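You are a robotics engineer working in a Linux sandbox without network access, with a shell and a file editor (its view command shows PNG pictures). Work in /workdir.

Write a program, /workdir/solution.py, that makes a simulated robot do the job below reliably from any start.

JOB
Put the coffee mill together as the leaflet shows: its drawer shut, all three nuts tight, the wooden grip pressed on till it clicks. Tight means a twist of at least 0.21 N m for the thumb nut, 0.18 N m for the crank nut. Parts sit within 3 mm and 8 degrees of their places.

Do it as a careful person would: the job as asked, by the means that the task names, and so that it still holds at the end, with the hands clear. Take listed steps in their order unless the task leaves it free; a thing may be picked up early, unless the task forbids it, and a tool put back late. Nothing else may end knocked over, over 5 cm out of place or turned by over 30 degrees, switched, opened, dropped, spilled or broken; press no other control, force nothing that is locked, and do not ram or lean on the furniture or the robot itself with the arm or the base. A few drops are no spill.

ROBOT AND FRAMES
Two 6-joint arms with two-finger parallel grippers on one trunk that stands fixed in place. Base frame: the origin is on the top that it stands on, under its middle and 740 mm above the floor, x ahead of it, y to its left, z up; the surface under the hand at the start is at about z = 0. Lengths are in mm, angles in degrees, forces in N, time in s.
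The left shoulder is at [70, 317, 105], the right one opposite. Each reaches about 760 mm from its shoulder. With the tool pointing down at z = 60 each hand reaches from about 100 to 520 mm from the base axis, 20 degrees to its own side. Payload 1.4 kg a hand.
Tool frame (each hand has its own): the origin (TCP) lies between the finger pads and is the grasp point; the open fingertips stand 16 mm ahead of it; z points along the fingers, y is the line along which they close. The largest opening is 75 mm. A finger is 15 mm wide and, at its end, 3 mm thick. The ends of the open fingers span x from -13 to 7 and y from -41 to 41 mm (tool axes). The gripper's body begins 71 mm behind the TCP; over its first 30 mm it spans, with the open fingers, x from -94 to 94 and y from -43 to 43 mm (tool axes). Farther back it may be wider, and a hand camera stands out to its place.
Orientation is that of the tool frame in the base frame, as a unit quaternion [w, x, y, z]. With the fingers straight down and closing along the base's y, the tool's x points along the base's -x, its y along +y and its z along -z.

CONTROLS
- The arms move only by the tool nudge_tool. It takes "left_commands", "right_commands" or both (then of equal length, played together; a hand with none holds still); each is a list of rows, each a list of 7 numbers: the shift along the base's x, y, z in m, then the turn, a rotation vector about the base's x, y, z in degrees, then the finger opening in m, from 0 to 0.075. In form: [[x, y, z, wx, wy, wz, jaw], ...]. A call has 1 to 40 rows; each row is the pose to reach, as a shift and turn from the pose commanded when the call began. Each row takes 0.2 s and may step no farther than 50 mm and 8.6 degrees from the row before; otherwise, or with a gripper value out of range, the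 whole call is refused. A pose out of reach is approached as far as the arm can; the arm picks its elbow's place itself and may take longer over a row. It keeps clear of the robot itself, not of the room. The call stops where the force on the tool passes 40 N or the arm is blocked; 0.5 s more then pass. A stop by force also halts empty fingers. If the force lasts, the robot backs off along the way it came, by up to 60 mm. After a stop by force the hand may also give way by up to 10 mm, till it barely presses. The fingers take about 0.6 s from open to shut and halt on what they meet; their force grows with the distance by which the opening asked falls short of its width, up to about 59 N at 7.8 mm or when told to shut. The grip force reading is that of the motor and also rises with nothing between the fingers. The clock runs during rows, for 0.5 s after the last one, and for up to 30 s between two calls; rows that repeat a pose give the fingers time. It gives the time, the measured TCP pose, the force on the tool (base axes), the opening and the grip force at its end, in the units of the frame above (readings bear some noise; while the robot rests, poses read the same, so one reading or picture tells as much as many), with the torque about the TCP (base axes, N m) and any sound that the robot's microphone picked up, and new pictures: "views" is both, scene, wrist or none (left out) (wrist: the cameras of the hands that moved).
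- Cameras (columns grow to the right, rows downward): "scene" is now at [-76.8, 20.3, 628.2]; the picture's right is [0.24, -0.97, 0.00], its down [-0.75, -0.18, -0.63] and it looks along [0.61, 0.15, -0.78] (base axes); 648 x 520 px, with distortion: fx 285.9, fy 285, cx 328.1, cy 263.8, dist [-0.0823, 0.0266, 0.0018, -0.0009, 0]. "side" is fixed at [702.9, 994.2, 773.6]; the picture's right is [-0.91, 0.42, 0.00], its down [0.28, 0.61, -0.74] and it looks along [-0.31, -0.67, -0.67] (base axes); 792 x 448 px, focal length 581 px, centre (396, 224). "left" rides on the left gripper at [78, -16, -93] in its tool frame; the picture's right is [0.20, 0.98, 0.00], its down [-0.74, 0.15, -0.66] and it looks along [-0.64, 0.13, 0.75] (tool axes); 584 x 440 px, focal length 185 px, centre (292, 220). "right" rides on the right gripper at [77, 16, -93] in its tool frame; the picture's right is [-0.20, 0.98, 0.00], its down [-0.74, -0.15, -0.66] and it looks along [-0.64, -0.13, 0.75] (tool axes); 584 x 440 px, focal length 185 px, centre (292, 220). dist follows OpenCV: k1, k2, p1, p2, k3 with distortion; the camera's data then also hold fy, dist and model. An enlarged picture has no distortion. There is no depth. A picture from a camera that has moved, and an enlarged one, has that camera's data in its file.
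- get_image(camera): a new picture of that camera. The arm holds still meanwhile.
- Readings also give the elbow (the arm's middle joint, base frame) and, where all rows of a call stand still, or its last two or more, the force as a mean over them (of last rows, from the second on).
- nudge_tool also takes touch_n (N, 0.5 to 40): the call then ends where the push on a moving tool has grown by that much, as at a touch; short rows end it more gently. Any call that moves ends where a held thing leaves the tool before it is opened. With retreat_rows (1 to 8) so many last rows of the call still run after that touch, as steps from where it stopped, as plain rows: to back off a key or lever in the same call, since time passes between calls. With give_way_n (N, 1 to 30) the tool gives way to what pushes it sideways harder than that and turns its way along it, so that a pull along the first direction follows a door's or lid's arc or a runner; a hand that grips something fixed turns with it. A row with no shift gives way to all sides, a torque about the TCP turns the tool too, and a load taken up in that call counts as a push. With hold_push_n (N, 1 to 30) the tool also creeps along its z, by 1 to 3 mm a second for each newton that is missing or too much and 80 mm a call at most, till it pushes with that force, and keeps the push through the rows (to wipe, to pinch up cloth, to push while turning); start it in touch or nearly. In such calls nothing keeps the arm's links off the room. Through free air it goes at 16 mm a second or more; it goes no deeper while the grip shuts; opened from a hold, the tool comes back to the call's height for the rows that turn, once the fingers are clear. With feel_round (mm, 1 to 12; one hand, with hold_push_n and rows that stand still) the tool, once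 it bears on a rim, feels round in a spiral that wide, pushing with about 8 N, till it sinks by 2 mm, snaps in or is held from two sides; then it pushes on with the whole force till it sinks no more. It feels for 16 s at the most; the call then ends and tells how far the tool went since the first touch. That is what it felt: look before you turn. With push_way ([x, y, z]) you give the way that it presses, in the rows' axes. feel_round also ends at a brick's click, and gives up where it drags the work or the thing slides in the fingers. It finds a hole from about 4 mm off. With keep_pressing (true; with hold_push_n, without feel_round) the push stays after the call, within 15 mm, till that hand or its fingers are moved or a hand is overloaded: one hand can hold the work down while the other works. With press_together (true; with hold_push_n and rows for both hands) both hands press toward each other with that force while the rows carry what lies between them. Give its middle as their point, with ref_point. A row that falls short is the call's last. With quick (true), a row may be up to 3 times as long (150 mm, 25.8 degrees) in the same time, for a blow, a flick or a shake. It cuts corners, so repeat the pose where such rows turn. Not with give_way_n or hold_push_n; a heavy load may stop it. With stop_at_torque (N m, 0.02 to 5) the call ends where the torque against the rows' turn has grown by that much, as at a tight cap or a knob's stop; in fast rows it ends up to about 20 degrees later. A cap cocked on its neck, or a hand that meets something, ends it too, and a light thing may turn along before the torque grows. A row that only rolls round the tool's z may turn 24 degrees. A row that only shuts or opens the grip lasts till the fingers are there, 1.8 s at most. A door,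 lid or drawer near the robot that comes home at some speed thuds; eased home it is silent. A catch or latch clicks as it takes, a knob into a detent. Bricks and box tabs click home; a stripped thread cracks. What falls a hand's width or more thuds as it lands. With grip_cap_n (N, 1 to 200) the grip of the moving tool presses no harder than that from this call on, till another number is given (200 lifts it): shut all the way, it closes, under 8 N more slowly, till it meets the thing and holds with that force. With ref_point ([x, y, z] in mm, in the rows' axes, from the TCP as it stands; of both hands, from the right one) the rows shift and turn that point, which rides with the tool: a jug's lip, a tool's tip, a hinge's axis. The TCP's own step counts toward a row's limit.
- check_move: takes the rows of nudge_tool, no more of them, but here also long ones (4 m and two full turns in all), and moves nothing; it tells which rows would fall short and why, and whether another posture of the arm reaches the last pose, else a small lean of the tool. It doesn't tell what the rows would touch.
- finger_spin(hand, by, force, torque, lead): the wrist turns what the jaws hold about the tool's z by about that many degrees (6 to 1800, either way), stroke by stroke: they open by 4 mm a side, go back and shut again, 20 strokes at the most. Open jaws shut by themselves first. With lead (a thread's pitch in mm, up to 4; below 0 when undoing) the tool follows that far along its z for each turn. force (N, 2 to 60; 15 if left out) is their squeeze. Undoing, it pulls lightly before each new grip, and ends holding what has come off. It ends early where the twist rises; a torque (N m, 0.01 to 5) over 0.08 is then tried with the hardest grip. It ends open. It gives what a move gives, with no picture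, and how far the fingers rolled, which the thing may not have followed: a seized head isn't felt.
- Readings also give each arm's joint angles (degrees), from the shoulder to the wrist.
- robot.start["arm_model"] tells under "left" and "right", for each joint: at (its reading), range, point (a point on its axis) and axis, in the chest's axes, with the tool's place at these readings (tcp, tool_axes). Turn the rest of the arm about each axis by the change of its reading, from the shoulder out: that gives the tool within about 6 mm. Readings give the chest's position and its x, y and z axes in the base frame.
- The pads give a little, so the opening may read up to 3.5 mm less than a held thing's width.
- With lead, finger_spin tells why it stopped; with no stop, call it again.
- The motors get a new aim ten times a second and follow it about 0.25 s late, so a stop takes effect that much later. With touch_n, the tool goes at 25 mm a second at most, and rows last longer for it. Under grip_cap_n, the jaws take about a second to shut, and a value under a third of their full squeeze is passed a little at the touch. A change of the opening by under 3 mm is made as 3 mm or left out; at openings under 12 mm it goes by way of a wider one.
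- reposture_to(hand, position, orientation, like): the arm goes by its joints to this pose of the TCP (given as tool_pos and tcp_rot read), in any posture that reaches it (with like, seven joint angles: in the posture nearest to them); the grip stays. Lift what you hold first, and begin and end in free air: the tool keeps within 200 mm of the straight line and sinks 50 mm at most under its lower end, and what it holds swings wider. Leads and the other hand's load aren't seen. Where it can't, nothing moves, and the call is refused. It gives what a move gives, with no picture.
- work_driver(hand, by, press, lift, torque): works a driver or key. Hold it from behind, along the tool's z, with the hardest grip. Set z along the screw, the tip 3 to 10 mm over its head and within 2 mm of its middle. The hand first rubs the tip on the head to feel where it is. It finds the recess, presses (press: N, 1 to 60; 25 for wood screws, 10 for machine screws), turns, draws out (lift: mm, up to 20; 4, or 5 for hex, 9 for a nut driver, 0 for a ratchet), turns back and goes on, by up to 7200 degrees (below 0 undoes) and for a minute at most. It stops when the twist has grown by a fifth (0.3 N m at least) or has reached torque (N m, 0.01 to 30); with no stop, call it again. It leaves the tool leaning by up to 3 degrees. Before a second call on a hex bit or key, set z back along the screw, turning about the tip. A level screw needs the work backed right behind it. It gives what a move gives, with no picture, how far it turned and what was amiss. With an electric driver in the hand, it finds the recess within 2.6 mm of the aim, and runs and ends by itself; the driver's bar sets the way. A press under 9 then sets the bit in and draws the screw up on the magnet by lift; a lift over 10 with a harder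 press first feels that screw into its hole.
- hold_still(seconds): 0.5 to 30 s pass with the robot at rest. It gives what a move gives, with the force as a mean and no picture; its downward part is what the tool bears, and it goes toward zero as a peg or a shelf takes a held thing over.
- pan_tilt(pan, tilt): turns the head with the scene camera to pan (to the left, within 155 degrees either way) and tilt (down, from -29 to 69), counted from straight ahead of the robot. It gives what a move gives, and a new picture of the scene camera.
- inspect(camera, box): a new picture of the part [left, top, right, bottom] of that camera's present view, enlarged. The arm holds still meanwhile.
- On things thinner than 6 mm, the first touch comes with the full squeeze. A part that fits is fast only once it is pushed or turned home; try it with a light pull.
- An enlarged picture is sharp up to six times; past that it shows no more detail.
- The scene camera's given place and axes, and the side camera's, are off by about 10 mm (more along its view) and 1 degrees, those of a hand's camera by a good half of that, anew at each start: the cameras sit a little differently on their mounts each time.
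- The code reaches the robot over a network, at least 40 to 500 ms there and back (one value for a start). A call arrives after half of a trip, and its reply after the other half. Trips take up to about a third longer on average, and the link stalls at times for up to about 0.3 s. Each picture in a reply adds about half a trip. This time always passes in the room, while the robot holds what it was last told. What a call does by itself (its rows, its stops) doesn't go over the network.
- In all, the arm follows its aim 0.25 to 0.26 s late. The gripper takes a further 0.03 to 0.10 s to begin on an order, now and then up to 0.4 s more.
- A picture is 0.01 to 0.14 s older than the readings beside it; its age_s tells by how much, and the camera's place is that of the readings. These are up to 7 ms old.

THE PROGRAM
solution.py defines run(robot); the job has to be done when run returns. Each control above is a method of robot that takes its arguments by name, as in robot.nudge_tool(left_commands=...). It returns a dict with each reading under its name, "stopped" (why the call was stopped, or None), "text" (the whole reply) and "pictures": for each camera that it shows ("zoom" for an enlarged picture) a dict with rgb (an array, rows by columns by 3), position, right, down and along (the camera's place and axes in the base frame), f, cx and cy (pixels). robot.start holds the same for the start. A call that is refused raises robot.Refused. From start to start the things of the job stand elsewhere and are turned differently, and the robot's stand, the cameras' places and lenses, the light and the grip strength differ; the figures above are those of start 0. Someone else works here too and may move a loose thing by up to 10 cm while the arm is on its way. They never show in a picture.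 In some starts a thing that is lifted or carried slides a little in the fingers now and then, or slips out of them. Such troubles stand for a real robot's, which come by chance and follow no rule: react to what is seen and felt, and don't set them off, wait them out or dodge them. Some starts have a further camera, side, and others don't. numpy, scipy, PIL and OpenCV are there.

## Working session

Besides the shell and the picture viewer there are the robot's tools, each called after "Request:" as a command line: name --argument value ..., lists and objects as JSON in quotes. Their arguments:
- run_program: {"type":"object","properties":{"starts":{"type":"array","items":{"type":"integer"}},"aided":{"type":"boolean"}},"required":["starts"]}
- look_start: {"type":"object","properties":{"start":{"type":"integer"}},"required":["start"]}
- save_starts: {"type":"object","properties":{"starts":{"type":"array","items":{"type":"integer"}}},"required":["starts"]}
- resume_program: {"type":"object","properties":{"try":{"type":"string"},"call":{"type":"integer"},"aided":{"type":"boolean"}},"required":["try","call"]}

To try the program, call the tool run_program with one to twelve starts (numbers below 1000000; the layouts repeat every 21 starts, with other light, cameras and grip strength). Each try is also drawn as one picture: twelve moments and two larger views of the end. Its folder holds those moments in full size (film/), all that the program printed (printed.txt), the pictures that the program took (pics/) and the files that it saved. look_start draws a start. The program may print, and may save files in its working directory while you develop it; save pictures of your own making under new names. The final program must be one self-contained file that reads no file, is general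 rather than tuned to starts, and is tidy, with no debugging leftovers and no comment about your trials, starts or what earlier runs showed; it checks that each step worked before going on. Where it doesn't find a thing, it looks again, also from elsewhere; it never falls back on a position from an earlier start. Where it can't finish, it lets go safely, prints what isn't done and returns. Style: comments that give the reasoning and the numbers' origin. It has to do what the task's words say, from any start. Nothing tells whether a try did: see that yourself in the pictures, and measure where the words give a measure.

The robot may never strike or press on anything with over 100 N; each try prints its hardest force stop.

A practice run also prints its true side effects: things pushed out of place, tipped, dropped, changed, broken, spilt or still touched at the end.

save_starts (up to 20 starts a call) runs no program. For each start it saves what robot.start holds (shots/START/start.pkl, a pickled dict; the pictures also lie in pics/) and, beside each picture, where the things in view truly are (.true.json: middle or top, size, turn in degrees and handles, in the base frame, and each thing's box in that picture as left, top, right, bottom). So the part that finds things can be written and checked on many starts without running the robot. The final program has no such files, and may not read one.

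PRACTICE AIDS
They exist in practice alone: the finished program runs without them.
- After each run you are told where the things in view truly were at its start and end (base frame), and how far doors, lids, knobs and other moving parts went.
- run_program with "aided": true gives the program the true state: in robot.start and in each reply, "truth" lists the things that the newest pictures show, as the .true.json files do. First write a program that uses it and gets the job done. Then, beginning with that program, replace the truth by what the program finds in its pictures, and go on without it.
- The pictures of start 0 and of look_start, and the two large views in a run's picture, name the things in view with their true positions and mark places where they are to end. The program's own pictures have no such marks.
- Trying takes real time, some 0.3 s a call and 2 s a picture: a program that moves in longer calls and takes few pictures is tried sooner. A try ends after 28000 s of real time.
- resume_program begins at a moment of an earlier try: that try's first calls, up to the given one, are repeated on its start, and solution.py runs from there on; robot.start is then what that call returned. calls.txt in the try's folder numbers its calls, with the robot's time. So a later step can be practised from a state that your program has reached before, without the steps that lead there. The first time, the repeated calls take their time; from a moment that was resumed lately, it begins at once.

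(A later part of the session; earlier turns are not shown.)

```bash
cd /workdir && cat src/f_room.py src/g_rig.py
```

```text
# --------------------------------------------------------------------------------------
# Keeping clear. The arm is a heap of balls (x, y, z, radius); everything else is blocks.
# --------------------------------------------------------------------------------------

def finger_balls():
    balls = []
    for z in (13.9, 10, 5, 0, -6, -13, -21, -30, -40, -50):
        front, back, thick = (np.interp(z, FINGER[:, 0], FINGER[:, k]) for k in (2, 3, 5))
        radius = thick / 2
        count = int((front - back) / max(5, 1.5 * radius)) + 1
        balls += [(x, radius, z, radius) for x in np.linspace(back + 0.7 * radius, front - 0.7 * radius, count)]
    return np.array(balls + [(x, 16, -60, 12) for x in np.linspace(-84, -4, 6)])


FINGER_BALLS = finger_balls()
# The rack housing and the motor behind it, each with 3 mm to spare.
BODY_BALLS = np.array([(x, y, -74, 15) for x in np.linspace(-79, -9, 5) for y in np.linspace(-34, 34, 5)]
                      + [(-44, 0, z, 34) for z in (-100, -125, -150)] + [(-76, 0, -105, 20)])
# What is always there: the head's pole, and the arms' columns and foot plates.
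POLE = [post(45, 0, 70), post(28, 70, 700)]
FOOT = [post(52, 0, 150), slab(-40, 40, -103, 103, 0, 14)]


def hand_balls(gap, camera):
    one = FINGER_BALLS + (0, gap / 2, 0, 0)
    stalk = [(*(vec(-16, 0, -110) * (1 - share) + camera * share), 8) for share in np.linspace(0.1, 0.85, 7)]
    return np.vstack([one, one * (1, -1, 1, 1), BODY_BALLS, stalk, [(*(camera + (5, 0, -6)), 19)]])


def link_balls(side, q):
    """Balls of the upper arm, forearm and wrist, with 8 mm to spare; and the tool's pose."""
    shoulder, elbow, wrist, cross, T = arm_points(side, q)
    knee = elbow + rz(q[0]) @ ry(q[1] + q[2]) @ vec(FOREARM[0], 0, 55)
    steps = np.linspace(0, 1, 5)[:, None]
    centres = np.vstack([shoulder + (0.2 + 0.8 * steps) * (elbow - shoulder), knee + steps * (wrist - knee), (wrist + cross) / 2, cross])
    return np.c_[centres, [50] * 5 + [42] * 5 + [45, 45]], T


def placed_blocks(blocks, T):
    """Blocks in the base frame: x, y, cosine, sine, half length, half width, rounding, bottom, top."""
    blocks = np.asarray(blocks, float)
    centres = apply(T, np.c_[blocks[:, :2], np.zeros(len(blocks))])
    return np.c_[centres[:, :2], np.tile(T[:2, 0], (len(blocks), 1)), blocks[:, 2:5], blocks[:, 5:] + T[2, 3]]


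def gaps_to(blocks, balls):
    """The distance from each ball (rows) to each block (columns); below 0 they overlap."""
    dx, dy = balls[:, :1] - blocks[:, 0], balls[:, 1:2] - blocks[:, 1]
    u = np.abs(dx * blocks[:, 2] + dy * blocks[:, 3]) - blocks[:, 4]
    v = np.abs(dy * blocks[:, 2] - dx * blocks[:, 3]) - blocks[:, 5]
    aside = np.hypot(np.maximum(u, 0), np.maximum(v, 0)) + np.minimum(np.maximum(u, v), 0) - blocks[:, 6]
    above = np.maximum(blocks[:, 7] - balls[:, 2:3], balls[:, 2:3] - blocks[:, 8])
    return np.hypot(np.maximum(aside, 0), np.maximum(above, 0)) + np.minimum(np.maximum(aside, above), 0) - balls[:, 3:]


def least_gap(balls, others):
    return float((np.linalg.norm(balls[:, None, :3] - others[:, :3], axis=2) - balls[:, 3:] - others[:, 3]).min())


def balls_of(kind):
    """Balls that fill a part's blocks, for when it is carried."""
    balls = []
    for x, y, a, b, rounding, low, high in kind.blocks:
        half = vec(a + rounding, b + rounding, (high - low) / 2)
        radius = min(half.min(), 12)
        grid = [np.linspace(-h + radius, h - radius, math.ceil((h - radius) / max(radius, 6)) + 1) for h in half]
        for u, v, w in itertools.product(*grid):
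            out = math.hypot(u, v) / max(rounding - radius, 1e-6) if a == b == 0 else 0
            balls.append((x + u / max(out, 1), y + v / max(out, 1), (low + high) / 2 + w, radius))
    return np.array(balls)


class Room:
    """What one arm has to keep clear of, and paths through it."""

    def __init__(self, side, camera, blocks, other_arm, ground=None):
        self.side, self.camera, self.other_arm, self.ground = side, camera, other_arm, ground
        other = ARM_FOOT[SIDES[side == "left"]]
        self.blocks = np.vstack([placed_blocks(POLE, np.eye(4)), placed_blocks(FOOT, flat(*other[:2])), *blocks])
        self.own_foot = placed_blocks(FOOT, flat(*ARM_FOOT[side][:2]))
        self._hands = {}

    def at_joints(self, q, gap, load=None):
        """The least clearance of the arm at these true joint angles; `load` is balls in the tool frame."""
        if gap not in self._hands:
            self._hands[gap] = hand_balls(gap, self.camera)
        hand = self._hands[gap] if load is None else np.vstack([self._hands[gap], load])
        links, T = link_balls(self.side, q)
        hand = np.c_[apply(T, hand[:, :3]), hand[:, 3]]
        balls = np.vstack([hand, links])
        reach = self.blocks[:, 4:7].sum(1) + 60
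        near = ((self.blocks[:, :2] + reach[:, None] > balls[:, :2].min(0)) & (self.blocks[:, :2] - reach[:, None] < balls[:, :2].max(0))).all(1)
        gaps = [(balls[:, 2] - balls[:, 3]).min(), gaps_to(self.own_foot, hand).min() - 10, least_gap(hand[-40:], links[:4]) - 5]
        # With the wrist over its own column, the controller no longer knows which way to swing.
        gaps.append(((links[[9, 11], :2] - ARM_FOOT[self.side][:2]) @ along(q[0])[:2]).min() - 50)
        if near.any():
            gaps.append(gaps_to(self.blocks[near], balls).min())
        if self.other_arm is not None:
            gaps.append(least_gap(balls[::2], self.other_arm) - 15)
        if self.ground is not None:
            gaps.append((self.ground.room_at(balls[:, :2]) - balls[:, 3]).min())
        return float(min(gaps))

    def at(self, T, gap, load=None):
        """The clearance at a tool pose; -99 if it is out of reach."""
        q = solve_arm(self.side, T)
        return -99.0 if q is None or (q < JOINT_LOW).any() or (q > JOINT_HIGH).any() else self.at_joints(q, gap, load)

    def free_run(self, a, b, gap, load, margin):
        """Whether the straight run between two sets of joint angles keeps the margin."""
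        # The most that any point of the arm moves, in mm for each degree of each joint.
        travel = float(np.abs(b - a) @ vec(11, 11, 8, 5, 3.5, 2.2))
        done = 0.0
        while done < travel:
            clear = self.at_joints(a + (b - a) * done / travel, gap, load)
            if clear < margin:
                return False
            done += max(6.0, min(clear, 60) - margin / 2)
        return True

    def path(self, a, b, gap, load=None, margin=18):
        """Joint angles to pass through from a to b, or None. Grows a tree from each end."""
        # The ends may lie close to things, so each first rises to where the margin holds.
        ends = [self.way_out(q, gap, load, margin) for q in (a, b)]
        margin = min(margin, *(self.at_joints(end[-1], gap, load) - 1 for end in ends))
        if margin < 2:
            return None

        def free(p, q):
            return self.free_run(p, q, gap, load, margin)

        dice = np.random.default_rng(0)
        trees = [[[end[-1]]] for end in ends]
        way = [ends[0][-1], ends[1][-1]] if free(ends[0][-1], ends[1][-1]) else None
        for attempt in range(600):
            if way:
                break
            # Halfway and higher is tried first; later the guesses stray ever farther.
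            guess = a + (b - a) * dice.uniform(-0.1, 1.1, 6) + dice.normal(0, min(8 + attempt, 40), 6) - vec(0, 20, 5, 15, 0, 0) * dice.uniform(0, 1.5)
            guess = np.clip(guess, JOINT_LOW, JOINT_HIGH)
            if self.at_joints(guess, gap, load) < margin:
                continue
            grown = []
            for tree in trees:
                branch = min(tree, key=lambda branch: norm(branch[-1] - guess))
                if free(branch[-1], guess):
                    tree.append(branch + [guess])
                    grown.append(tree[-1])
            if len(grown) == 2:
                way = grown[0] + grown[1][-2::-1]
        if way is None:
            return None
        short = [way[0]]
        while len(way) > 1:
            way = way[next(k for k in range(len(way) - 1, 0, -1) if k == 1 or free(way[0], way[k])):]
            short.append(way[0])
        return ends[0][:-1] + short + ends[1][-2::-1]

    def way_out(self, q, gap, load, margin):
        """Short steps from q, each to more clearance, till the margin holds."""
        way, clear = [q], self.at_joints(q, gap, load)
        while clear < margin + 2 and len(way) < 12:
            T = forward(self.side, way[-1])
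            inward = unit((ARM_FOOT[self.side] - T[:3, 3]) * (1, 1, 0))
            steps = [shifted(T, 8 * unit(d)) for d in (Z, -T[:3, 2], Z + inward, inward, Z - inward, Z + T[:3, 1], Z - T[:3, 1])]
            gained, best = max(((self.at(step, gap, load), step) for step in steps), key=lambda pair: pair[0])
            if gained < clear + 0.3:
                break
            way.append(solve_arm(self.side, best))
            clear = gained
        return way


# --------------------------------------------------------------------------------------
# The robot. Callers give and get true poses; the calibration turns them into readings.
# --------------------------------------------------------------------------------------

class Trouble(Exception):
    """A step didn't work as planned."""


class Arm:
    def __init__(self, side, rig):
        self.side, self.rig = side, rig
        self.q = self.aim = self.gap = self.force = None      # read joints, commanded pose
        self.jaw = 75.0                                        # commanded opening
        self.held, self.hold = None, None                      # the thing, and its pose in the tool frame

    def take(self, reply):
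        w, *xyz = reply[self.side + "_tcp_rot"]
        R = Rotation.from_quat([*xyz, w]).as_matrix()
        by_joints = forward(self.side, joints_from_reading(self.side, reply[self.side + "_joint angles"]))
        # Both readings of the orientation are rounded, so their mean is better than either.
        self.read = pose(reply[self.side + "_tool_pos"], between(pose(R=R), by_joints, 0.5)[:3, :3])
        q = solve_arm(self.side, self.read)
        self.q = joints_from_reading(self.side, reply[self.side + "_joint angles"]) if q is None else q
        self.gap, self.force = reply[self.side + "_finger_gap"], np.array(reply[self.side + "_force"])
        if self.aim is None:
            self.aim = self.read

    @property
    def T(self):
        return self.rig.bearings.tool(self.side, self.q)

    @property
    def true_q(self):
        return self.q + self.rig.bearings.bend(self.side, self.q)

    @property
    def aimed(self):
        """The true pose that the present command stands for."""
        q = solve_arm(self.side, self.aim)
        return self.rig.bearings.tool(self.side, self.q if q is None else q)

    def command_for(self, T):
        q = solve_arm(self.side, T)
        if q is None:
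            raise Trouble("a pose is out of reach")
        return forward(self.side, self.rig.bearings.reading_for(self.side, q))

    def play(self, aims, jaws=None, pressing=False, **options):
        """Send commanded poses as rows, with an opening for each."""
        jaws = np.broadcast_to(self.jaw if jaws is None else jaws, len(aims))
        for first in range(0, len(aims), 40):
            part = list(zip(aims[first:first + 40], jaws[first:first + 40]))
            rows = [[float(v) for v in (*(A[:3, 3] - self.aim[:3, 3]) / 1000, *rotvec(A @ inv(self.aim)), np.clip(jaw, 0, 75) / 1000)]
                    for A, jaw in part]
            reply = self.rig.take(self.rig.robot.nudge_tool(**{self.side + "_commands": rows}, **options))
            self.aim, self.jaw = part[-1][0], float(part[-1][1])
            distance, angle = apart(self.aim, self.read)
            if reply["stopped"] or "out of reach" in reply["text"] and (distance > 70 or angle > 20 or not pressing and distance > 15):
                self.aim = self.read
                raise Trouble(reply["stopped"] or "the arm couldn't follow")
        return reply

    def glide(self, aims, pace=1.0, jaw=None, rest=0):
        """Run through commanded poses, easing in and out. At pace 1 a row is 40 mm or 7.5 degrees."""
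        aims = [self.aim] + list(aims)
        marks = np.cumsum([0] + [max(d / 40, a / 7.5, 1e-6) for d, a in map(apart, aims, aims[1:])]) / pace
        rows = []
        for start, end in itertools.pairwise(np.linspace(0, marks[-1], math.ceil(marks[-1] / 33) + 1)):
            count = math.ceil(end - start + min(2.0, 1.5 * (end - start)))
            speeds = np.minimum(1, np.minimum(np.arange(count) + 1, count - np.arange(count)) / 3)
            for mark in start + (end - start) * np.cumsum(speeds) / speeds.sum():
                k = min(max(np.searchsorted(marks, mark), 1), len(aims) - 1)
                rows.append(between(aims[k - 1], aims[k], (mark - marks[k - 1]) / (marks[k] - marks[k - 1])))
        return self.play(rows + rows[-1:] * rest, jaw)

    def line(self, *poses, speed=100, jaw=None, rest=0):
        """Straight lines through true poses, at up to `speed` mm/s."""
        return self.glide([self.command_for(T) for T in poses], speed / 200, jaw, rest)

    def follow(self, path, pace=1.0, jaw=None, rest=0):
        """Along a path of true joint angles."""
        dense = [a + (b - a) * share for a, b in itertools.pairwise(path)
                 for share in np.linspace(0, 1, math.ceil(np.abs(b - a).max() / 4) + 2)[1:]]
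        return self.glide([forward(self.side, self.rig.bearings.reading_for(self.side, q)) for q in dense], pace, jaw, rest)

    def trim(self, share=1.0):
        """Rows are relative, so a load's droop is made good by counting from where the hand is."""
        self.aim = between(self.aim, self.read, share)

    def grip(self, jaw, **options):
        return self.play([self.aim] * 2, jaw, **options)


class Rig:
    def __init__(self, robot):
        self.robot = robot
        self.arms = {side: Arm(side, self) for side in SIDES}
        self.take(robot.start)
        self.lenses = dict(robot.start["pictures"])
        self.bearings = Bearings({side: inv(self.arms[side].read) @ camera_pose(self.lenses[side]) for side in SIDES})

    def take(self, reply):
        for arm in self.arms.values():
            if arm.side + "_tool_pos" in reply:
                arm.take(reply)
        return reply

    def turn_head(self, pan, tilt):
        reply = self.take(self.robot.pan_tilt(pan=float(pan), tilt=float(np.clip(tilt, -29, 69))))
        self.lenses["scene"] = reply["pictures"]["scene"]

    def given(self, name):
        return camera_pose(self.lenses["scene"]) if name == "scene" else self.arms[name].q.copy()

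    def box_around(self, name, points):
        """The box of that camera's picture that holds these points, of the picture's own shape."""
        lens = self.lenses[name]
        size = vec(*lens["rgb"].shape[1::-1])
        if points is None:
            return [0, 0, *size]
        local = apply(inv(self.bearings.camera(name, self.given(name))), points)
        rays = np.clip(local[:, :2] / np.maximum(local[:, 2:], 10), -1.7, 1.7)
        k1, k2 = lens.get("dist", (0, 0))[:2]
        squares = (rays ** 2).sum(1, keepdims=True)
        at = rays * (1 + k1 * squares + k2 * squares ** 2) * lens["f"] + (lens["cx"], lens["cy"])
        low, high = np.clip(at.min(0), 0, size), np.clip(at.max(0), 0, size)
        half = size / 2 * np.clip(((high - low) / size).max(), 1 / 6, 1)      # sharp up to six times
        middle = np.clip((low + high) / 2, half, size - half)
        return [*(middle - half), *(middle + half)]

    def look(self, name, points=None, around=0.0):
        """A picture, enlarged to show these points with `around` mm to spare."""
        if points is not None:
            points = np.atleast_2d(points)
            points = (points[::len(points) // 200 + 1, None] + around * np.vstack([np.eye(3), -np.eye(3)])).reshape(-1, 3)
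        box = [float(v) for v in self.box_around(name, points)]
        picture = self.robot.inspect(camera=name, box=box)["pictures"]["zoom"]
        given = camera_pose(picture) if name == "scene" else self.given(name)
        view = View(picture, self.bearings.camera(name, given))
        view.name, view.given = name, given
        if name != "scene":
            view.hiders = [finger_mesh(self.arms[name].gap).at(inv(self.bearings.mount(name)))]
        return view

    def renew(self, view):
        """Bring a view's camera pose up to date with the calibration."""
        view.camera = self.bearings.camera(view.name, view.given)
        return view
```

```bash
cd /workdir && cat src/h_bench.py src/j_hands.py src/x_basic.py src/x_dev.py; cat tmp/lib1.py; cat mk py dev.py sv.py
```

```text
# --------------------------------------------------------------------------------------
# The bench: where the things are, and looking at them with the hand cameras.
# --------------------------------------------------------------------------------------

class Thing:
    """A part. It lies loose on the table, is held by an arm, or sits in the case."""

    def __init__(self, kind, T, bench):
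        self.kind, self.bench, self.lying = kind, bench, T
        self.seat = self.holder = None          # its pose in the case's frame; the arm that holds it
        self.doubt = 5.0                        # how far off its place on the table may be

    def placed(self, x=None):
        """Its pose under a state of the calibration."""
        bearings = self.bench.bearings
        if self.holder:
            return bearings.tool(self.holder.side, self.holder.q, x) @ self.holder.hold
        if self.kind is CASE:
            return bearings.case(x)
        return self.lying if self.seat is None else bearings.case(x) @ self.seat

    T = property(placed)

    @property
    def middle(self):
        return apply(self.T, self.kind.middle)

    @property
    def loose(self):
        return self.seat is None and not self.holder and self.kind not in (CASE, BLOCK)

    def blocks(self):
        if tilt_of(self.T) < 20:
            return placed_blocks(self.kind.blocks, flat(*self.T[:2, 3], yaw_of(self.T), self.T[2, 3]))
        # Tipped over, it takes up the box that holds it.
        frame = flat(*self.middle[:2], heading(self.T[:3, 2]))
        points = apply(inv(frame) @ self.T, self.kind.mesh.points)
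        return placed_blocks([slab(*np.c_[points.min(0), points.max(0)].ravel())], frame)


class Bench(Rig):
    def __init__(self, robot):
        super().__init__(robot)
        self.things, self.ground = [], None

    def the(self, kind):
        return next(thing for thing in self.things if thing.kind is kind)

    def room(self, arm, skip=(), extra=()):
        other = self.arms[SIDES[arm.side == "left"]]
        links, T = link_balls(other.side, other.true_q)
        hand = hand_balls(other.gap, self.bearings.mount(other.side)[:3, 3])[3::4]
        blocks = [thing.blocks() for thing in self.things if thing not in skip and thing is not arm.held]
        return Room(arm.side, self.bearings.mount(arm.side)[:3, 3], blocks + list(extra),
                    np.vstack([links, np.c_[apply(T, hand[:, :3]), hand[:, 3] + 5]]), self.ground)

    def travel(self, arm, T, jaw=None, pace=1.0):
        """Go to a pose by a path that keeps clear of everything."""
        load = None
        if arm.held:
            load = balls_of(arm.held.kind)
            load[:, :3] = apply(arm.hold, load[:, :3])
        goal = solve_arm(arm.side, T)
        path = None if goal is None else self.room(arm).path(arm.true_q, goal, arm.gap if jaw is None else max(arm.gap, jaw), load)
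        if path is None:
            raise Trouble("there is no free path")
        arm.follow(path, pace, jaw, rest=1)

    def others_than(self, *things, near=None):
        """The meshes that may hide something near a point."""
        return [(other.kind.mesh, other.T) for other in self.things
                if other not in things and norm((other.middle - near)[:2]) < 140 + other.kind.radius]

    def spare(self, name, thing):
        """Millimetres to leave around a thing so that it is surely in an enlarged picture."""
        doubt = self.bearings.doubt(Viewpoint(name, self.given(name), self.bearings), thing.placed, thing.middle)
        return 4 + 3 * math.sqrt(np.trace(doubt[:3, :3]) / 3)

    def sight_case(self, name):
        """Learn from a picture of the case. Gives the fit, or None."""
        case = self.the(CASE)
        view = self.look(name, apply(case.T, CASE.mesh.points), self.spare(name, case))
        return self.bearings.learn(view, CASE.mesh, self.bearings.case, self.others_than(case, near=case.middle))

    def sight_fingers(self, arm):
        """Learn the camera's mount from a picture of the fingers."""
        tips = [(x, y * (arm.gap / 2 + 8), z) for x, z in ((0, 15), (0, -35), (-35, -30)) for y in (-1, 1)]
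        view = self.look(arm.side, apply(arm.T, tips), 14)
        view.hiders = []
        return self.bearings.learn(view, finger_mesh(arm.gap), lambda x: self.bearings.tool(arm.side, view.given, x),
                                   noise=spread(0.5, 0.3), least=0.6)

    def sight_loose(self, thing, name):
        """Fit a thing on the table where it is thought to be. Gives the fit, or None."""
        kind, T = thing.kind, thing.T
        view = self.look(name, apply(T, kind.mesh.points), self.spare(name, thing) + 2.5 * thing.doubt)
        prior = self.bearings.doubt(view, thing.placed, thing.middle) + spread((thing.doubt, thing.doubt, 0.3), (0.2, 0.2, 1.5 * thing.doubt))
        fit = locate(view, kind.mesh, T, prior, thing.middle, self.others_than(thing, near=thing.middle), tries=4, restarts=6)
        return fit if fit.cover > 0.45 and fit.strain < 5 else None

    def sight_held(self, arm, view=None, slip=1.0):
        """Measure how the thing sits in the fingers. The pads fix its sideways place, but it
        may have slid on them or turned about the line on which they close."""
        thing = arm.held
        view = view or self.look(arm.side, apply(thing.T, thing.kind.mesh.points), 4 + 4 * slip)
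        prior = spread((0.15 * slip, 0.6, 1.5 * slip), (1.0, 3 * slip, 1.5), rz(heading(arm.T[:3, 1]) - 90))
        fit = locate(view, thing.kind.mesh, thing.T, prior, apply(arm.T, (0, 0, 8)), self.others_than(thing, near=thing.middle),
                     tries=3, restarts=6)
        if fit.cover < 0.4:
            return None
        arm.hold = inv(arm.T) @ fit.T
        return fit


# --------------------------------------------------------------------------------------
# Taking and putting.
# --------------------------------------------------------------------------------------

class Grasp:
    """The tool's pose in a part's frame, with the width between the pads. The fingertips go down
    to `low`; the pads bear on `depth` mm above that, over `point`."""

    def __init__(self, width, low, depth, lean, facing=0.0, point=(0, 0), cost=0.0):
        self.width, self.lean, self.cost = width, lean, cost
        self.opening = min(75.0, width + 16)
        R = tool_rot(facing, lean)
        # The pad's middle line runs 19 degrees off the tool's z, and the tip is 11 mm wide.
        tip = vec(*point, low + 5.5 * abs(math.sin(math.radians(lean)))) + along(facing) * depth / 2 * math.tan(math.radians(lean - 19))
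        self.tool = pose(tip - R @ FINGER_TIP, R)


def likes(kind, step=12):
    """The turns about its own axis that leave a part as it was."""
    return [pose(R=rz(turn)) for turn in range(0, 360, kind.period or step)]


def backed_off(T, distance):
    """The pose from which the tool comes in: between straight above and straight behind."""
    return shifted(T, distance * unit(2 * Z - T[:3, 2]))


class Hands(Bench):
    def settle(self, arm, T, within=0.45, tries=6):
        """The joints stick and stop some 0.5 mm off, at random; nudge them till the TCP is at T."""
        for _ in range(tries):
            miss = T[:3, 3] - arm.T[:3, 3]
            if norm(miss * (1, 1, 0.5)) < within:
                return True
            arm.trim(0.7)
            arm.play([arm.command_for(T)] * 2)
        return False

    def rate(self, room, poses, gap, least=0.5):
        """How good a run of tool poses is, from its clearance and the joints' slack; None if blocked."""
        spare = min(slack(room.side, T) for T in poses)
        if spare < 2:
            return None
        clear = 99.0
        for T in poses:
            clear = min(clear, room.at(T, gap))
            if clear < least:
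                return None
        q = solve_arm(room.side, poses[0])
        return min(clear, 12) + 0.4 * min(spare, 20) - 0.03 * abs(q[5]) - 0.03 * abs(q[4])

    def take_thing(self, arm, thing, grasp, turn):
        """Pick a thing up off the table. `turn` is the like pose of it to which the grasp applies."""
        self.travel(arm, backed_off(thing.T @ turn @ grasp.tool, 40), grasp.opening)
        fit = self.sight_loose(thing, arm.side)
        if fit is None:
            raise Trouble(f"the {thing.kind.name} isn't where it was")
        seen = flat(*fit.p[:2], yaw_of(fit.T) if thing.kind.period else yaw_of(thing.T), fit.p[2]) @ turn
        T = seen @ grasp.tool
        arm.line(backed_off(T, 20), T, speed=60, rest=1)
        self.settle(arm, T, 0.9, 2)
        arm.grip(0)
        if abs(arm.gap - grasp.width + 1) > 3:
            raise Trouble(f"the fingers missed the {thing.kind.name}")
        hold = inv(arm.T) @ seen
        arm.held, arm.hold, thing.holder = thing, hold @ pose(hold[1, :3] * (grasp.tool[:3, 1] @ -grasp.tool[:3, 3] - hold[1, 3])), arm
        arm.line(shifted(arm.aimed, 30 * Z), speed=60, rest=1)
        arm.trim()
        return self.sight_held(arm)

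    def sink(self, arm, T, speed=25):
        """Lower the hand to T. Gives whether it got there: the joints' friction alone leaves it
        up to 1.2 mm short, and beyond that the arm bears on something with 3 N for each mm."""
        arm.line(T, speed=speed, rest=1)
        if 1.0 < arm.T[2, 3] - T[2, 3] < 2.0:
            arm.line(shifted(T, -1.5 * Z), speed=speed, rest=1)
        return arm.T[2, 3] - T[2, 3] < 1.0

    def feel_in(self, arm, T, capture, doubt=(1.5, 0.9), tries=14):
        """Get a bore over its shaft. T is the tool's pose at first touch. The wrist is too soft
        to slide the part about, so it is dabbed down where the hole most likely is; each miss
        rules out what lies within `capture` mm. Gives the pose found, with the part 3.5 mm in."""
        ticks = np.arange(-7, 7.01, 0.35)
        ahead, aside = np.meshgrid(ticks, ticks, indexing="ij")
        axes = rz(heading(T[:3, 1]) - 90)
        belief = (1 + (ahead / doubt[0]) ** 2 / 4 + (aside / doubt[1]) ** 2 / 4) ** -3
        for _ in range(tries):
            best = ndimage.gaussian_filter(belief, capture / 0.7).argmax()
            aim = shifted(T, axes @ (ahead.flat[best], aside.flat[best], 0))
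            # Coming from above, the joints have taken up their play before the last step.
            arm.line(shifted(aim, 8 * Z), shifted(aim, 2.5 * Z), speed=40, rest=1)
            self.settle(arm, shifted(aim, 2.5 * Z), max(0.5, capture / 2.5), 3)
            landed = (arm.T[:3, 3] - T[:3, 3]) @ axes
            if self.sink(arm, shifted(aim, -3.5 * Z)):
                return aim
            belief *= 1 - 0.85 * np.exp(-(((ahead - landed[0]) ** 2 + (aside - landed[1]) ** 2) / capture ** 2) ** 2)
            arm.line(shifted(aim, 5 * Z), speed=40)
        raise Trouble(f"the {arm.held.kind.name} doesn't go on")

import pickle
np.set_printoptions(precision=2,suppress=True,linewidth=200)
class B:
    def __init__(s,robot):
        s.r=robot; s.T={}; s.cmd={}; s.jaw={'left':75,'right':75}; s.log=[]; s.n=0; s.take(robot.start); s.cmd=dict(s.T)
    def take(s,r):
        for side in SIDES:
            if side+'_tool_pos' in r:
                w=list(r[side+'_tcp_rot']); s.T[side]=pose(r[side+'_tool_pos'],Rotation.from_quat(w[1:]+w[:1]).as_matrix()); s.last=r
        return r
    def rows(s,side,poses,jaw=None,**k):
        if jaw is not None: s.jaw[side]=jaw
        r=None
        for i in range(0,len(poses),40):
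            c=s.cmd[side]
            rows=[[*((P[:3,3]-c[:3,3])/1000),*rotvec(P[:3,:3]@c[:3,:3].T),s.jaw[side]/1000] for P in poses[i:i+40]]
            rows=[[float(v) for v in row] for row in rows]
            r=s.take(s.r.nudge_tool(**{side+'_commands':rows},**k)); s.cmd[side]=poses[i:i+40][-1]
            if r['stopped']:
                print('STOP',r['stopped']); s.cmd[side]=s.T[side]; break
        return r
    def line(s,side,T,step=30,jaw=None,**k):
        d,a=apart(s.cmd[side],T); n=max(1,int(np.ceil(max(d/step,a/7))))
        return s.rows(side,[between(s.cmd[side],T,(i+1)/n) for i in range(n)],jaw,**k)
    def joint(s,side,T,jaw=None,**k):
        q0=solve_arm(side,s.cmd[side]); q1=solve_arm(side,T)
        assert slack(side,T)>-4,(T,q1)
        n=1
        while True:
            P=[s.cmd[side]]+[forward(side,q0+(q1-q0)*(i+1)/n) for i in range(n)]
            if all(apart(a,b)[0]<40 and apart(a,b)[1]<8 for a,b in zip(P,P[1:])): break
            n+=1
        return s.rows(side,P[1:],jaw,**k)
    def grip(s,side,jaw,**k):
        return s.rows(side,[s.cmd[side]]*2,jaw,**k)
    def keep(s,r,cam,tag):
        p=dict(r['pictures'][cam]); p['truth']=r.get('truth'); p['T']=dict(s.T); p['tag']=tag
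        p['gap']={k:s.last[k+'_finger_gap'] for k in SIDES}; p['q']={k:joints_from_reading(k,s.last[k+'_joint angles']) for k in SIDES}
        pickle.dump(p,open('p%03d.pkl'%s.n,'wb')); cv2.imwrite('p%03d.png'%s.n,p['rgb'][...,::-1]); s.n+=1
        return p
    def pic(s,cam,tag=''):
        p=s.keep(s.r.get_image(camera=cam),cam,(cam,tag)); return p
    def zoom(s,cam,p,point,half,tag=''):
        d=np.array(point)-p['position']; z=d@p['along']
        u=p['cx']+p['f']*(d@p['right'])/z; v=p['cy']+p['f']*(d@p['down'])/z
        H,W=p['rgb'].shape[:2]; h=max(half*p['f']/z*np.linalg.norm(d)/z,H/12); w=h*W/H
        h=min(h,H/2); w=min(w,W/2)
        u=np.clip(u,w,W-w); v=np.clip(v,h,H-h)
        return s.keep(s.r.inspect(camera=cam,box=[float(u-w),float(v-h),float(u+w),float(v+h)]),'zoom',(cam,tag))
    def fake(s,side):
        sg=-1 if side=='left' else 1
        C=s.T[side]@pose((77.3,16*sg,-93.5),np.array([[-.2*sg,-.74,-.64],[.98,-.15*sg,-.13*sg],[0,-.66,.75]]))
        return dict(position=C[:3,3],right=C[:3,0],down=C[:3,1],along=C[:3,2],f=185.3,cx=292,cy=220,rgb=np.zeros((440,584,3)))
def things(r):
    t=r['truth']; t=t['things'] if isinstance(t,dict) else t
    out={}
    for x in t: out[x['name']+('2' if x['name'] in out else '')]=x
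    return out


# ---- development only ----
import pickle, os
np.set_printoptions(precision=2,suppress=True,linewidth=200)
_LOG=open('log.txt','a')
_CALLS=open('replies.txt','a')
def log(*a):
    print(*a,file=_LOG,flush=True)
def truth_things(t):
    t=t['things'] if isinstance(t,dict) else t
    out={}
    for x in t: out[x['name']+('2' if x['name'] in out else '')]=x
    return out
TRUTH={}; _T0=time.time()
class Spy:
    def __init__(s,robot):
        s._r=robot; s.start=robot.start; s.Refused=robot.Refused; s.n=0; s.calls=0; s.clock=0; s.truth=robot.start.get('truth'); s.last=robot.start
        if s.truth: TRUTH.update(truth_things(s.truth))
    def __getattr__(s,name):
        f=getattr(s._r,name)
        def call(**k):
            r=f(**k); s.calls+=1; s.clock=r.get('clock',s.clock)
            if 'left_tool_pos' in r: s.last=r
            if r.get('truth'): s.truth=r['truth']; TRUTH.update(truth_things(s.truth))
            extra=[l for l in r['text'].split('\n') if not l.startswith(('left_','right_','chest','clock','head pan','truth'))] if name not in('inspect','get_image') else []
            print('#%d %.1f [%.0f] %s'%(s.calls,s.clock,time.time()-_T0,name),[len(v) if isinstance(v,list) else v for v in k.values()],[l[:400] for l in extra],file=_CALLS,flush=True)
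            if r.get('stopped') or any(w in r['text'] for w in ('sound','heard','click','thud','crack')): log('   #%d %.0fs %s'%(s.calls,s.clock,name),r.get('stopped'),extra)
            return r
        return call
_look=Rig.look
def _look2(self,name,points=None,around=0.0):
    v=_look(self,name,points,around); s=self.robot; v.n=s.n
    d=dict(f=v.f,cx=v.centre[0]+.5,cy=v.centre[1]+.5,camera=v.camera,name=name,given=v.given,x=self.bearings.x.copy(),mounts=self.bearings.mounts,truth=s.truth,call=s.calls,
           q={k:a.q for k,a in self.arms.items()},gap={k:a.gap for k,a in self.arms.items()},T={k:a.T for k,a in self.arms.items()},
           png=cv2.imencode('.png',v.rgb[...,::-1])[1])
    pickle.dump(d,open('v%03d.pkl'%s.n,'wb')); s.n+=1
    return v
Rig.look=_look2
NAMES={'mill case':(CASE,(0,8)),'grounds drawer':(DRAWER,(0,-33.5)),'outer burr':(BURR,(0,0)),'steel spindle':(SPINDLE,(0,0)),'thrust washer':(WASHER,(0,0)),'cone burr':(CONE,(0,0)),'spindle sleeve':(SLEEVE,(0,0)),'red hopper':(HOPPER,(0,0)),'hopper cover':(COVER,(0,0)),'notched grind ring':(GRIND_RING,(0,0)),'lock ring':(LOCK_RING,(0,0)),'crank arm':(CRANK,(-34.5,0)),'thumb nut':(THUMB_NUT,(0,0)),'thumb nut2':(THUMB_NUT,(0,0)),'crank nut':(CRANK_NUT,(0,0)),'wooden crank grip':(GRIP,(0,0))}
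def true_pose(n,t=None):
    t=t or TRUTH[n]; k,off=NAMES[n]
    return flat(*t['centre'][:2],t['yaw'],t['foot_top_z'][0])@pose((*off,0))
def tell(b,*names):
    b.robot.get_image(camera='scene'); C=true_pose('mill case')
    for n in names:
        t=TRUTH[n]; T=inv(C)@true_pose(n); log('      truth #%d'%b.robot.calls,n,T[:3,3],'yaw %.0f tilt'%yaw_of(T),t['tilt'],t['foot_top_z'])
def _wrap(cls,name):
    f=getattr(cls,name)
    def w(self,*a,**k):
        r=f(self,*a,**k); log('    %s v%d #%d'%(name,self.robot.n-1,self.robot.calls),[x.kind.name if isinstance(x,Thing) else x.side if isinstance(x,Arm) else x for x in a if isinstance(x,(Thing,Arm,str))],r and '%.2f n%d s%.1f %s'%(r.cover,r.count,r.strain,r.step)); return r
    setattr(cls,name,w)
for _n in dir(Bench):
    if _n.startswith('sight_'): _wrap(Bench,_n)
def save_state(b,tag):
    r=b.robot; b.robot=None
    try: pickle.dump(b,open('state_%s.pkl'%tag,'wb'))
    except Exception as e: log('no save',e)
    b.robot=r; log('STATE',tag,'call',r.calls,'clock',r.clock)

_play=Arm.play; _K=open('stiff.txt','a')
def _play2(self,*a,**k):
    r=_play(self,*a,**k); q=solve_arm(self.side,self.aim)
    if q is not None: print(self.rig.robot.calls,*np.round(np.r_[self.q,q-self.q,self.force,r[self.side+'_torque']],3),file=_K,flush=True)
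    return r
Arm.play=_play2
_sink=Hands.sink
def _sink2(self,arm,T,*a,**k):
    C=inv(self.bearings.case()); H=arm.hold if arm.held else np.eye(4); p0=(C@arm.T@H)[:3,3]; r=_sink(self,arm,T,*a,**k)
    log('     sink #%d'%self.robot.calls,r,p0,'->',(C@arm.T@H)[:3,3],'short %.1f'%(arm.T[2,3]-T[2,3]),'F',arm.force); return r
Hands.sink=_sink2
def eye_pose(side,bear,room,target,az,el,dist,gap=75):
    """tool pose whose camera looks at target from that direction, target above the fingers"""
    best=None
    for lean in (-10,0,10,20,30,40):
        for df in (0,-25,25):
            R=tool_rot(az+df,lean); eye=target-dist*(rz(az)@vec(math.cos(math.radians(el)),0,-math.sin(math.radians(el))))
            T=pose(eye-R@bear.mount(side)[:3,3],R); l=apply(inv(T),target)-bear.mount(side)[:3,3]
            # angle from the tool axis toward the fingers
            a=math.degrees(math.atan2(-l[0],l[2])); s=math.degrees(math.atan2(l[1],l[2]))
            if not -2<a<24 or abs(s)>35 or room.at(T,gap)<25: continue
            c=abs(a-10)+abs(df)*0.2
            if best is None or c<best[0]: best=(c,T)

def park(side): return pose(ARM_FOOT[side]*(1,1,0)+vec(0,0,270)+190*along(50 if side=='left' else 10),tool_rot(50 if side=='left' else 10,45))
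def dump(b,tag):
    d=dict(x=b.bearings.x,P=b.bearings.P,mounts=b.bearings.mounts,lenses=b.lenses,truth=TRUTH,things=[(t.kind.name,t.lying,t.seat,t.holder and t.holder.side,t.doubt) for t in b.things],arms={s:(a.aim,a.jaw,a.hold) for s,a in b.arms.items()},calls=b.robot.calls,extra=getattr(b,'extra',{}))
    b.take(b.robot.hold_still(seconds=0.5)); d['calls']=b.robot.calls
    pickle.dump(d,open('state_%s.pkl'%tag,'wb')); log('STATE',tag,'call',b.robot.calls,'clock',b.robot.clock)
def restore(robot,f,cls=None):
    d=pickle.load(open(f,'rb')); robot=Spy(robot); robot.start=dict(robot.start,pictures=d['lenses']); robot.calls=d['calls']; b=(cls or Hands)(robot); TRUTH.update(d['truth'])
    b.bearings.x,b.bearings.P,b.bearings.mounts=d['x'],d['P'],d['mounts']; K={k.name:k for k in globals().values() if isinstance(k,Kind)}; b.extra=d['extra']
    for s,(aim,jaw,hold) in d['arms'].items(): b.arms[s].aim,b.arms[s].jaw,b.arms[s].hold=aim,jaw,hold
    for n,T,seat,h,dbt in d['things']:
        t=Thing(K[n],T,b); t.seat=seat; t.doubt=dbt; b.things.append(t)
        if h: t.holder=b.arms[h]; b.arms[h].held=t
    return b
def begin(robot):
    robot=Spy(robot); b=Hands(robot); B=b.bearings
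    for side in SIDES: b.travel(b.arms[side],shifted(b.arms[side].T,10*Z)) 
    for side in SIDES:
        a=b.arms[side]; b.sight_fingers(a); a.grip(45); b.sight_fingers(a); a.grip(75)
    def fill():
        b.things=[]
        for n,(k,off) in NAMES.items():
            if n not in TRUTH: continue
            T=true_pose(n)
            if k is GRIP: T=pose(TRUTH[n]['centre'],rz(TRUTH[n]['yaw'])@ry(86))@pose((0,0,-19))
            b.things.append(Thing(k,T,b))
            if k is SPINDLE: b.things.append(Thing(BLOCK,flat(*T[:2,3],0),b))
    B.forget_case(true_pose('mill case'),0.4,0.4); fill()
    for side in SIDES: b.travel(b.arms[side],park(side))
    robot.get_image(camera='scene'); fill(); b.sight_case('scene')
    side='left'; a=b.arms[side]; target=apply(B.case(),(0,0,60)); h=heading(target-ARM_FOOT[side]); r=norm((target-ARM_FOOT[side])[:2]); n=0
    for az,el,dist in [(h,45,max(300,r-150)),(h+40,50,max(280,r-150)),(h+70,65,270),(h,70,260),(h-70,65,270),(h-40,45,max(300,r-150))]:
        T=eye_pose(side,B,b.room(a),target,az,el,dist)
        if T is None: continue
        b.travel(a,T); b.sight_case(side)
    fill(); log(len(b.things),B.x[:18]); return b
def plan(b,arm,thing,grasps,seats,path):
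    """best (grasp, turn, seat)"""
    best=None; r0=b.room(arm,skip=[thing]); C=b.bearings.case()
    for g in grasps:
        picks=[(b.rate(r0,[thing.T@t@g.tool,backed_off(thing.T@t@g.tool,40),shifted(thing.T@t@g.tool,30*Z)],g.opening),i) for i,t in enumerate(likes(thing.kind))]
        puts=[(b.rate(r0,[C@s@pose(d)@g.tool for d in path],g.width+8),i) for i,s in enumerate(seats)]
        picks=[p for p in picks if p[0] is not None]; puts=[p for p in puts if p[0] is not None]
        if picks and puts:
            c=max(picks)[0]+max(puts)[0]-g.cost
            if best is None or c>best[0]: best=(c,g,likes(thing.kind)[max(picks)[1]],seats[max(puts)[1]])
    log('PLAN',thing.kind.name,best and (round(best[0],1),best[1].lean,round(yaw_of(thing.T@best[2]@best[1].tool)+180),round(yaw_of(C@best[3]@best[1].tool)+180)))
    return best[1:]
def let_go(b,arm,seat,more=14):
    t=arm.held; arm.grip(min(75,arm.gap+more)); t.seat,t.holder,arm.held=seat,None,None
def say(arm,tag,P=None):
    log('   ',tag,'#%d'%arm.rig.robot.calls,'part',(inv(arm.rig.bearings.case())@arm.T@arm.hold)[:3,3],'lag',arm.aim[:3,3]-arm.read[:3,3],rotvec(arm.aim@inv(arm.read)),'F',arm.force,'gap',arm.gap)
def part_at(arm): return (inv(arm.rig.bearings.case())@arm.T@arm.hold)[:3,3]
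def peck_map(b,a,T,gate,n,r,sink=3.0,up=3.0,seed=0):
    rng=np.random.default_rng(seed); out=[]
    for k in range(n):
        o=vec(*rng.uniform(-r,r,2),0); a.line(shifted(T,o+(gate+up)*Z),speed=30,rest=1); p0=part_at(a)
        a.line(shifted(T,o+(gate-sink)*Z),speed=20,rest=1); p1=part_at(a)
        log('   peck',p0,p1,'lag',a.aim[:3,3]-a.read[:3,3],'F',a.force); out.append((p1,o))
        a.line(shifted(T,o+(gate+up)*Z),speed=40)
    return out
def tr(b,n):
    b.robot.get_image(camera='scene'); return (inv(b.bearings.case())@true_pose(n))[:3,3]
def plan2(b,arm,thing,grasps,z,release):
    sp=b.the(SPINDLE); sp.kind=Kind('x',SPINDLE.mesh,[post(3,0,141)]); r=plan(b,arm,thing,grasps,[pose((0,0,z))@k for k in likes(WASHER)],[(0,0,226-z),(0,0,release-z)]); sp.kind=SPINDLE; return r
def ring_down(b,a,t,name,seat,z,release):
    B=b.bearings; top=206
    T=B.case()@seat@inv(a.hold); H=top-z
    a.line(shifted(T,(H+3)*Z),speed=30,rest=1); b.settle(a,shifted(T,(H+3)*Z),0.8,3); say(a,'hover'); tell(b,name,'steel spindle')
    for h in (top-4,top-10,top-16,top-24,release):
        if h<release: continue
        a.line(shifted(T,(h-z)*Z),speed=25,rest=1); say(a,h)
        if a.aim[2,3]-a.read[2,3]<-2.2: break
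    tell(b,name,'steel spindle'); b.look('left',t.middle,30); let_go(b,a,seat,10); tell(b,name,'steel spindle')
    a.line(shifted(a.aimed,(top+15-a.T[2,3]+15)*Z)); tell(b,name,'steel spindle'); dump(b,t.kind.name.split()[0])
def ring_on(b,a,t,name,grasps,z,release):
    B=b.bearings; top=206
    g,turn,seat=plan2(b,a,t,grasps,z,release)
    b.take_thing(a,t,g,turn); log(inv(g.tool)[:3,3],a.hold[:3,3],rotvec(a.hold@g.tool),a.gap)
    b.travel(a,B.case()@seat@pose((0,0,top+12-z))@inv(a.hold)); b.sight_held(a); b.look('left',apply(B.case(),(0,0,top)),25)
    ring_down(b,a,t,name,seat,z,release)
def arc_of(b,a,t,g,P,gap):
    room=b.room(a,skip=[t]); ok=[]
    for th in range(0,360,10):
        T=P@pose(R=rz(th))@g.tool; ok.append(slack(a.side,T)>3 and room.at(T,gap)>1)
    best=(0,0)
    for i in range(36):
        n=0
        while n<36 and ok[(i-n)%36]: n+=1
        best=max(best,(n,i))
    return best[1]*10,(best[0]-1)*10
def nut_truth(b,P):
    b.robot.get_image(camera='scene')
    c=[x for x in b.robot.truth if x['name'].endswith('nut') and norm(vec(*x['centre'][:2])-P[:2,3])<25]
    return [(x['centre'],x['yaw'],x['tilt'],x['foot_top_z']) for x in c]
def tsay(a,tag): log('   ',tag,'#%d'%a.rig.robot.calls,part_at(a),'lag',a.aim[:3,3]-a.read[:3,3],rotvec(a.aim@inv(a.read)),'F',a.force,'M',a.rig.robot.last[a.side+'_torque'],'gap',a.gap)
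#!/bin/bash
cd /workdir; cat src/[a-w]_*.py src/x_dev.py "$@" > solution.py; python3 -m py_compile solution.py
#!/bin/bash
cd /workdir; rm -f tmp/a.png; PYTHONPATH=$PYTHONPATH:/workdir OMP_NUM_THREADS=1 OPENBLAS_NUM_THREADS=1 exec python3 "$@"
import sys,pickle,glob,json,os
def load(*names):
    g={}
    for n in names:
        exec(compile(open(f'/workdir/src/{n}.py').read(),n,'exec'),g)
    return g
import numpy as np, cv2
np.set_printoptions(precision=2,suppress=True,linewidth=200)
def draw(g,view,items,scale=1,img=None,gain=1.0,count=900):
    im=cv2.resize(np.clip(view.rgb*gain,0,255).astype(np.uint8),None,fx=scale,fy=scale,interpolation=cv2.INTER_CUBIC) if img is None else img
    cols=[(0,255,0),(255,0,255),(0,255,255),(255,255,0),(255,128,0)]
    for k,(m,T) in enumerate(items):
        e,s=g['outline'](view,m,T,[x for j,x in enumerate(items) if j!=k],count)
        if not len(e): continue
        P,_=g['edge_points'](m,e,s); at=(view.project(g['apply'](T,P))+0.5)*scale-0.5
        at=np.round(at).astype(int); ok=(at[:,0]>=0)&(at[:,1]>=0)&(at[:,0]<im.shape[1])&(at[:,1]<im.shape[0]); at=at[ok]
        im[at[:,1],at[:,0]]=cols[k%5]
        if scale>1: im[np.minimum(at[:,1]+1,im.shape[0]-1),at[:,0]]=cols[k%5]
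    return im
def grid(ims,cols,out='/workdir/tmp/a.png'):
    h=max(i.shape[0] for i in ims); w=max(i.shape[1] for i in ims); rows=(len(ims)+cols-1)//cols
    W=np.zeros((rows*h,cols*w,3),np.uint8)
    for k,i in enumerate(ims): W[k//cols*h:k//cols*h+i.shape[0],k%cols*w:k%cols*w+i.shape[1]]=i
    cv2.imwrite(out,W[...,::-1])
def things(t):
    out={}
    for x in t: out[x['name']+('2' if x['name'] in out else '')]=x
    return out
CORE=('a_geom','b_mesh','c_parts','d_vision','e_bearings','f_room','g_rig')
def loadview(g,f):
    d=pickle.load(open(f,'rb')); d['rgb']=cv2.imdecode(d['png'],1)[...,::-1]
    v=g['View'](d,d['camera']); v.name=d['name']; v.given=d['given']; v.d=d
    if v.name!='scene':
        b=g['Bearings'](d['mounts']); b.x=d['x']; v.hiders=[g['finger_mesh'](d['gap'][v.name]).at(g['inv'](b.mount(v.name)))]
    return v
# sv.py run cols scale gain n n n : montage of saved views
from dev import *
run=glob.glob(f'runs/{sys.argv[1]}*')[0]; ims=[]
for k in sys.argv[5:]:
    im=cv2.imdecode(pickle.load(open(f'{run}/v{int(k):03d}.pkl','rb'))['png'],1)[...,::-1]; s=float(sys.argv[3])
    im=cv2.resize(np.clip(im*float(sys.argv[4]),0,255).astype(np.uint8),None,fx=s,fy=s,interpolation=cv2.INTER_AREA); cv2.putText(im,k,(4,16),0,0.6,(255,0,255),2); ims.append(im)
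grid(ims,int(sys.argv[2]))
```

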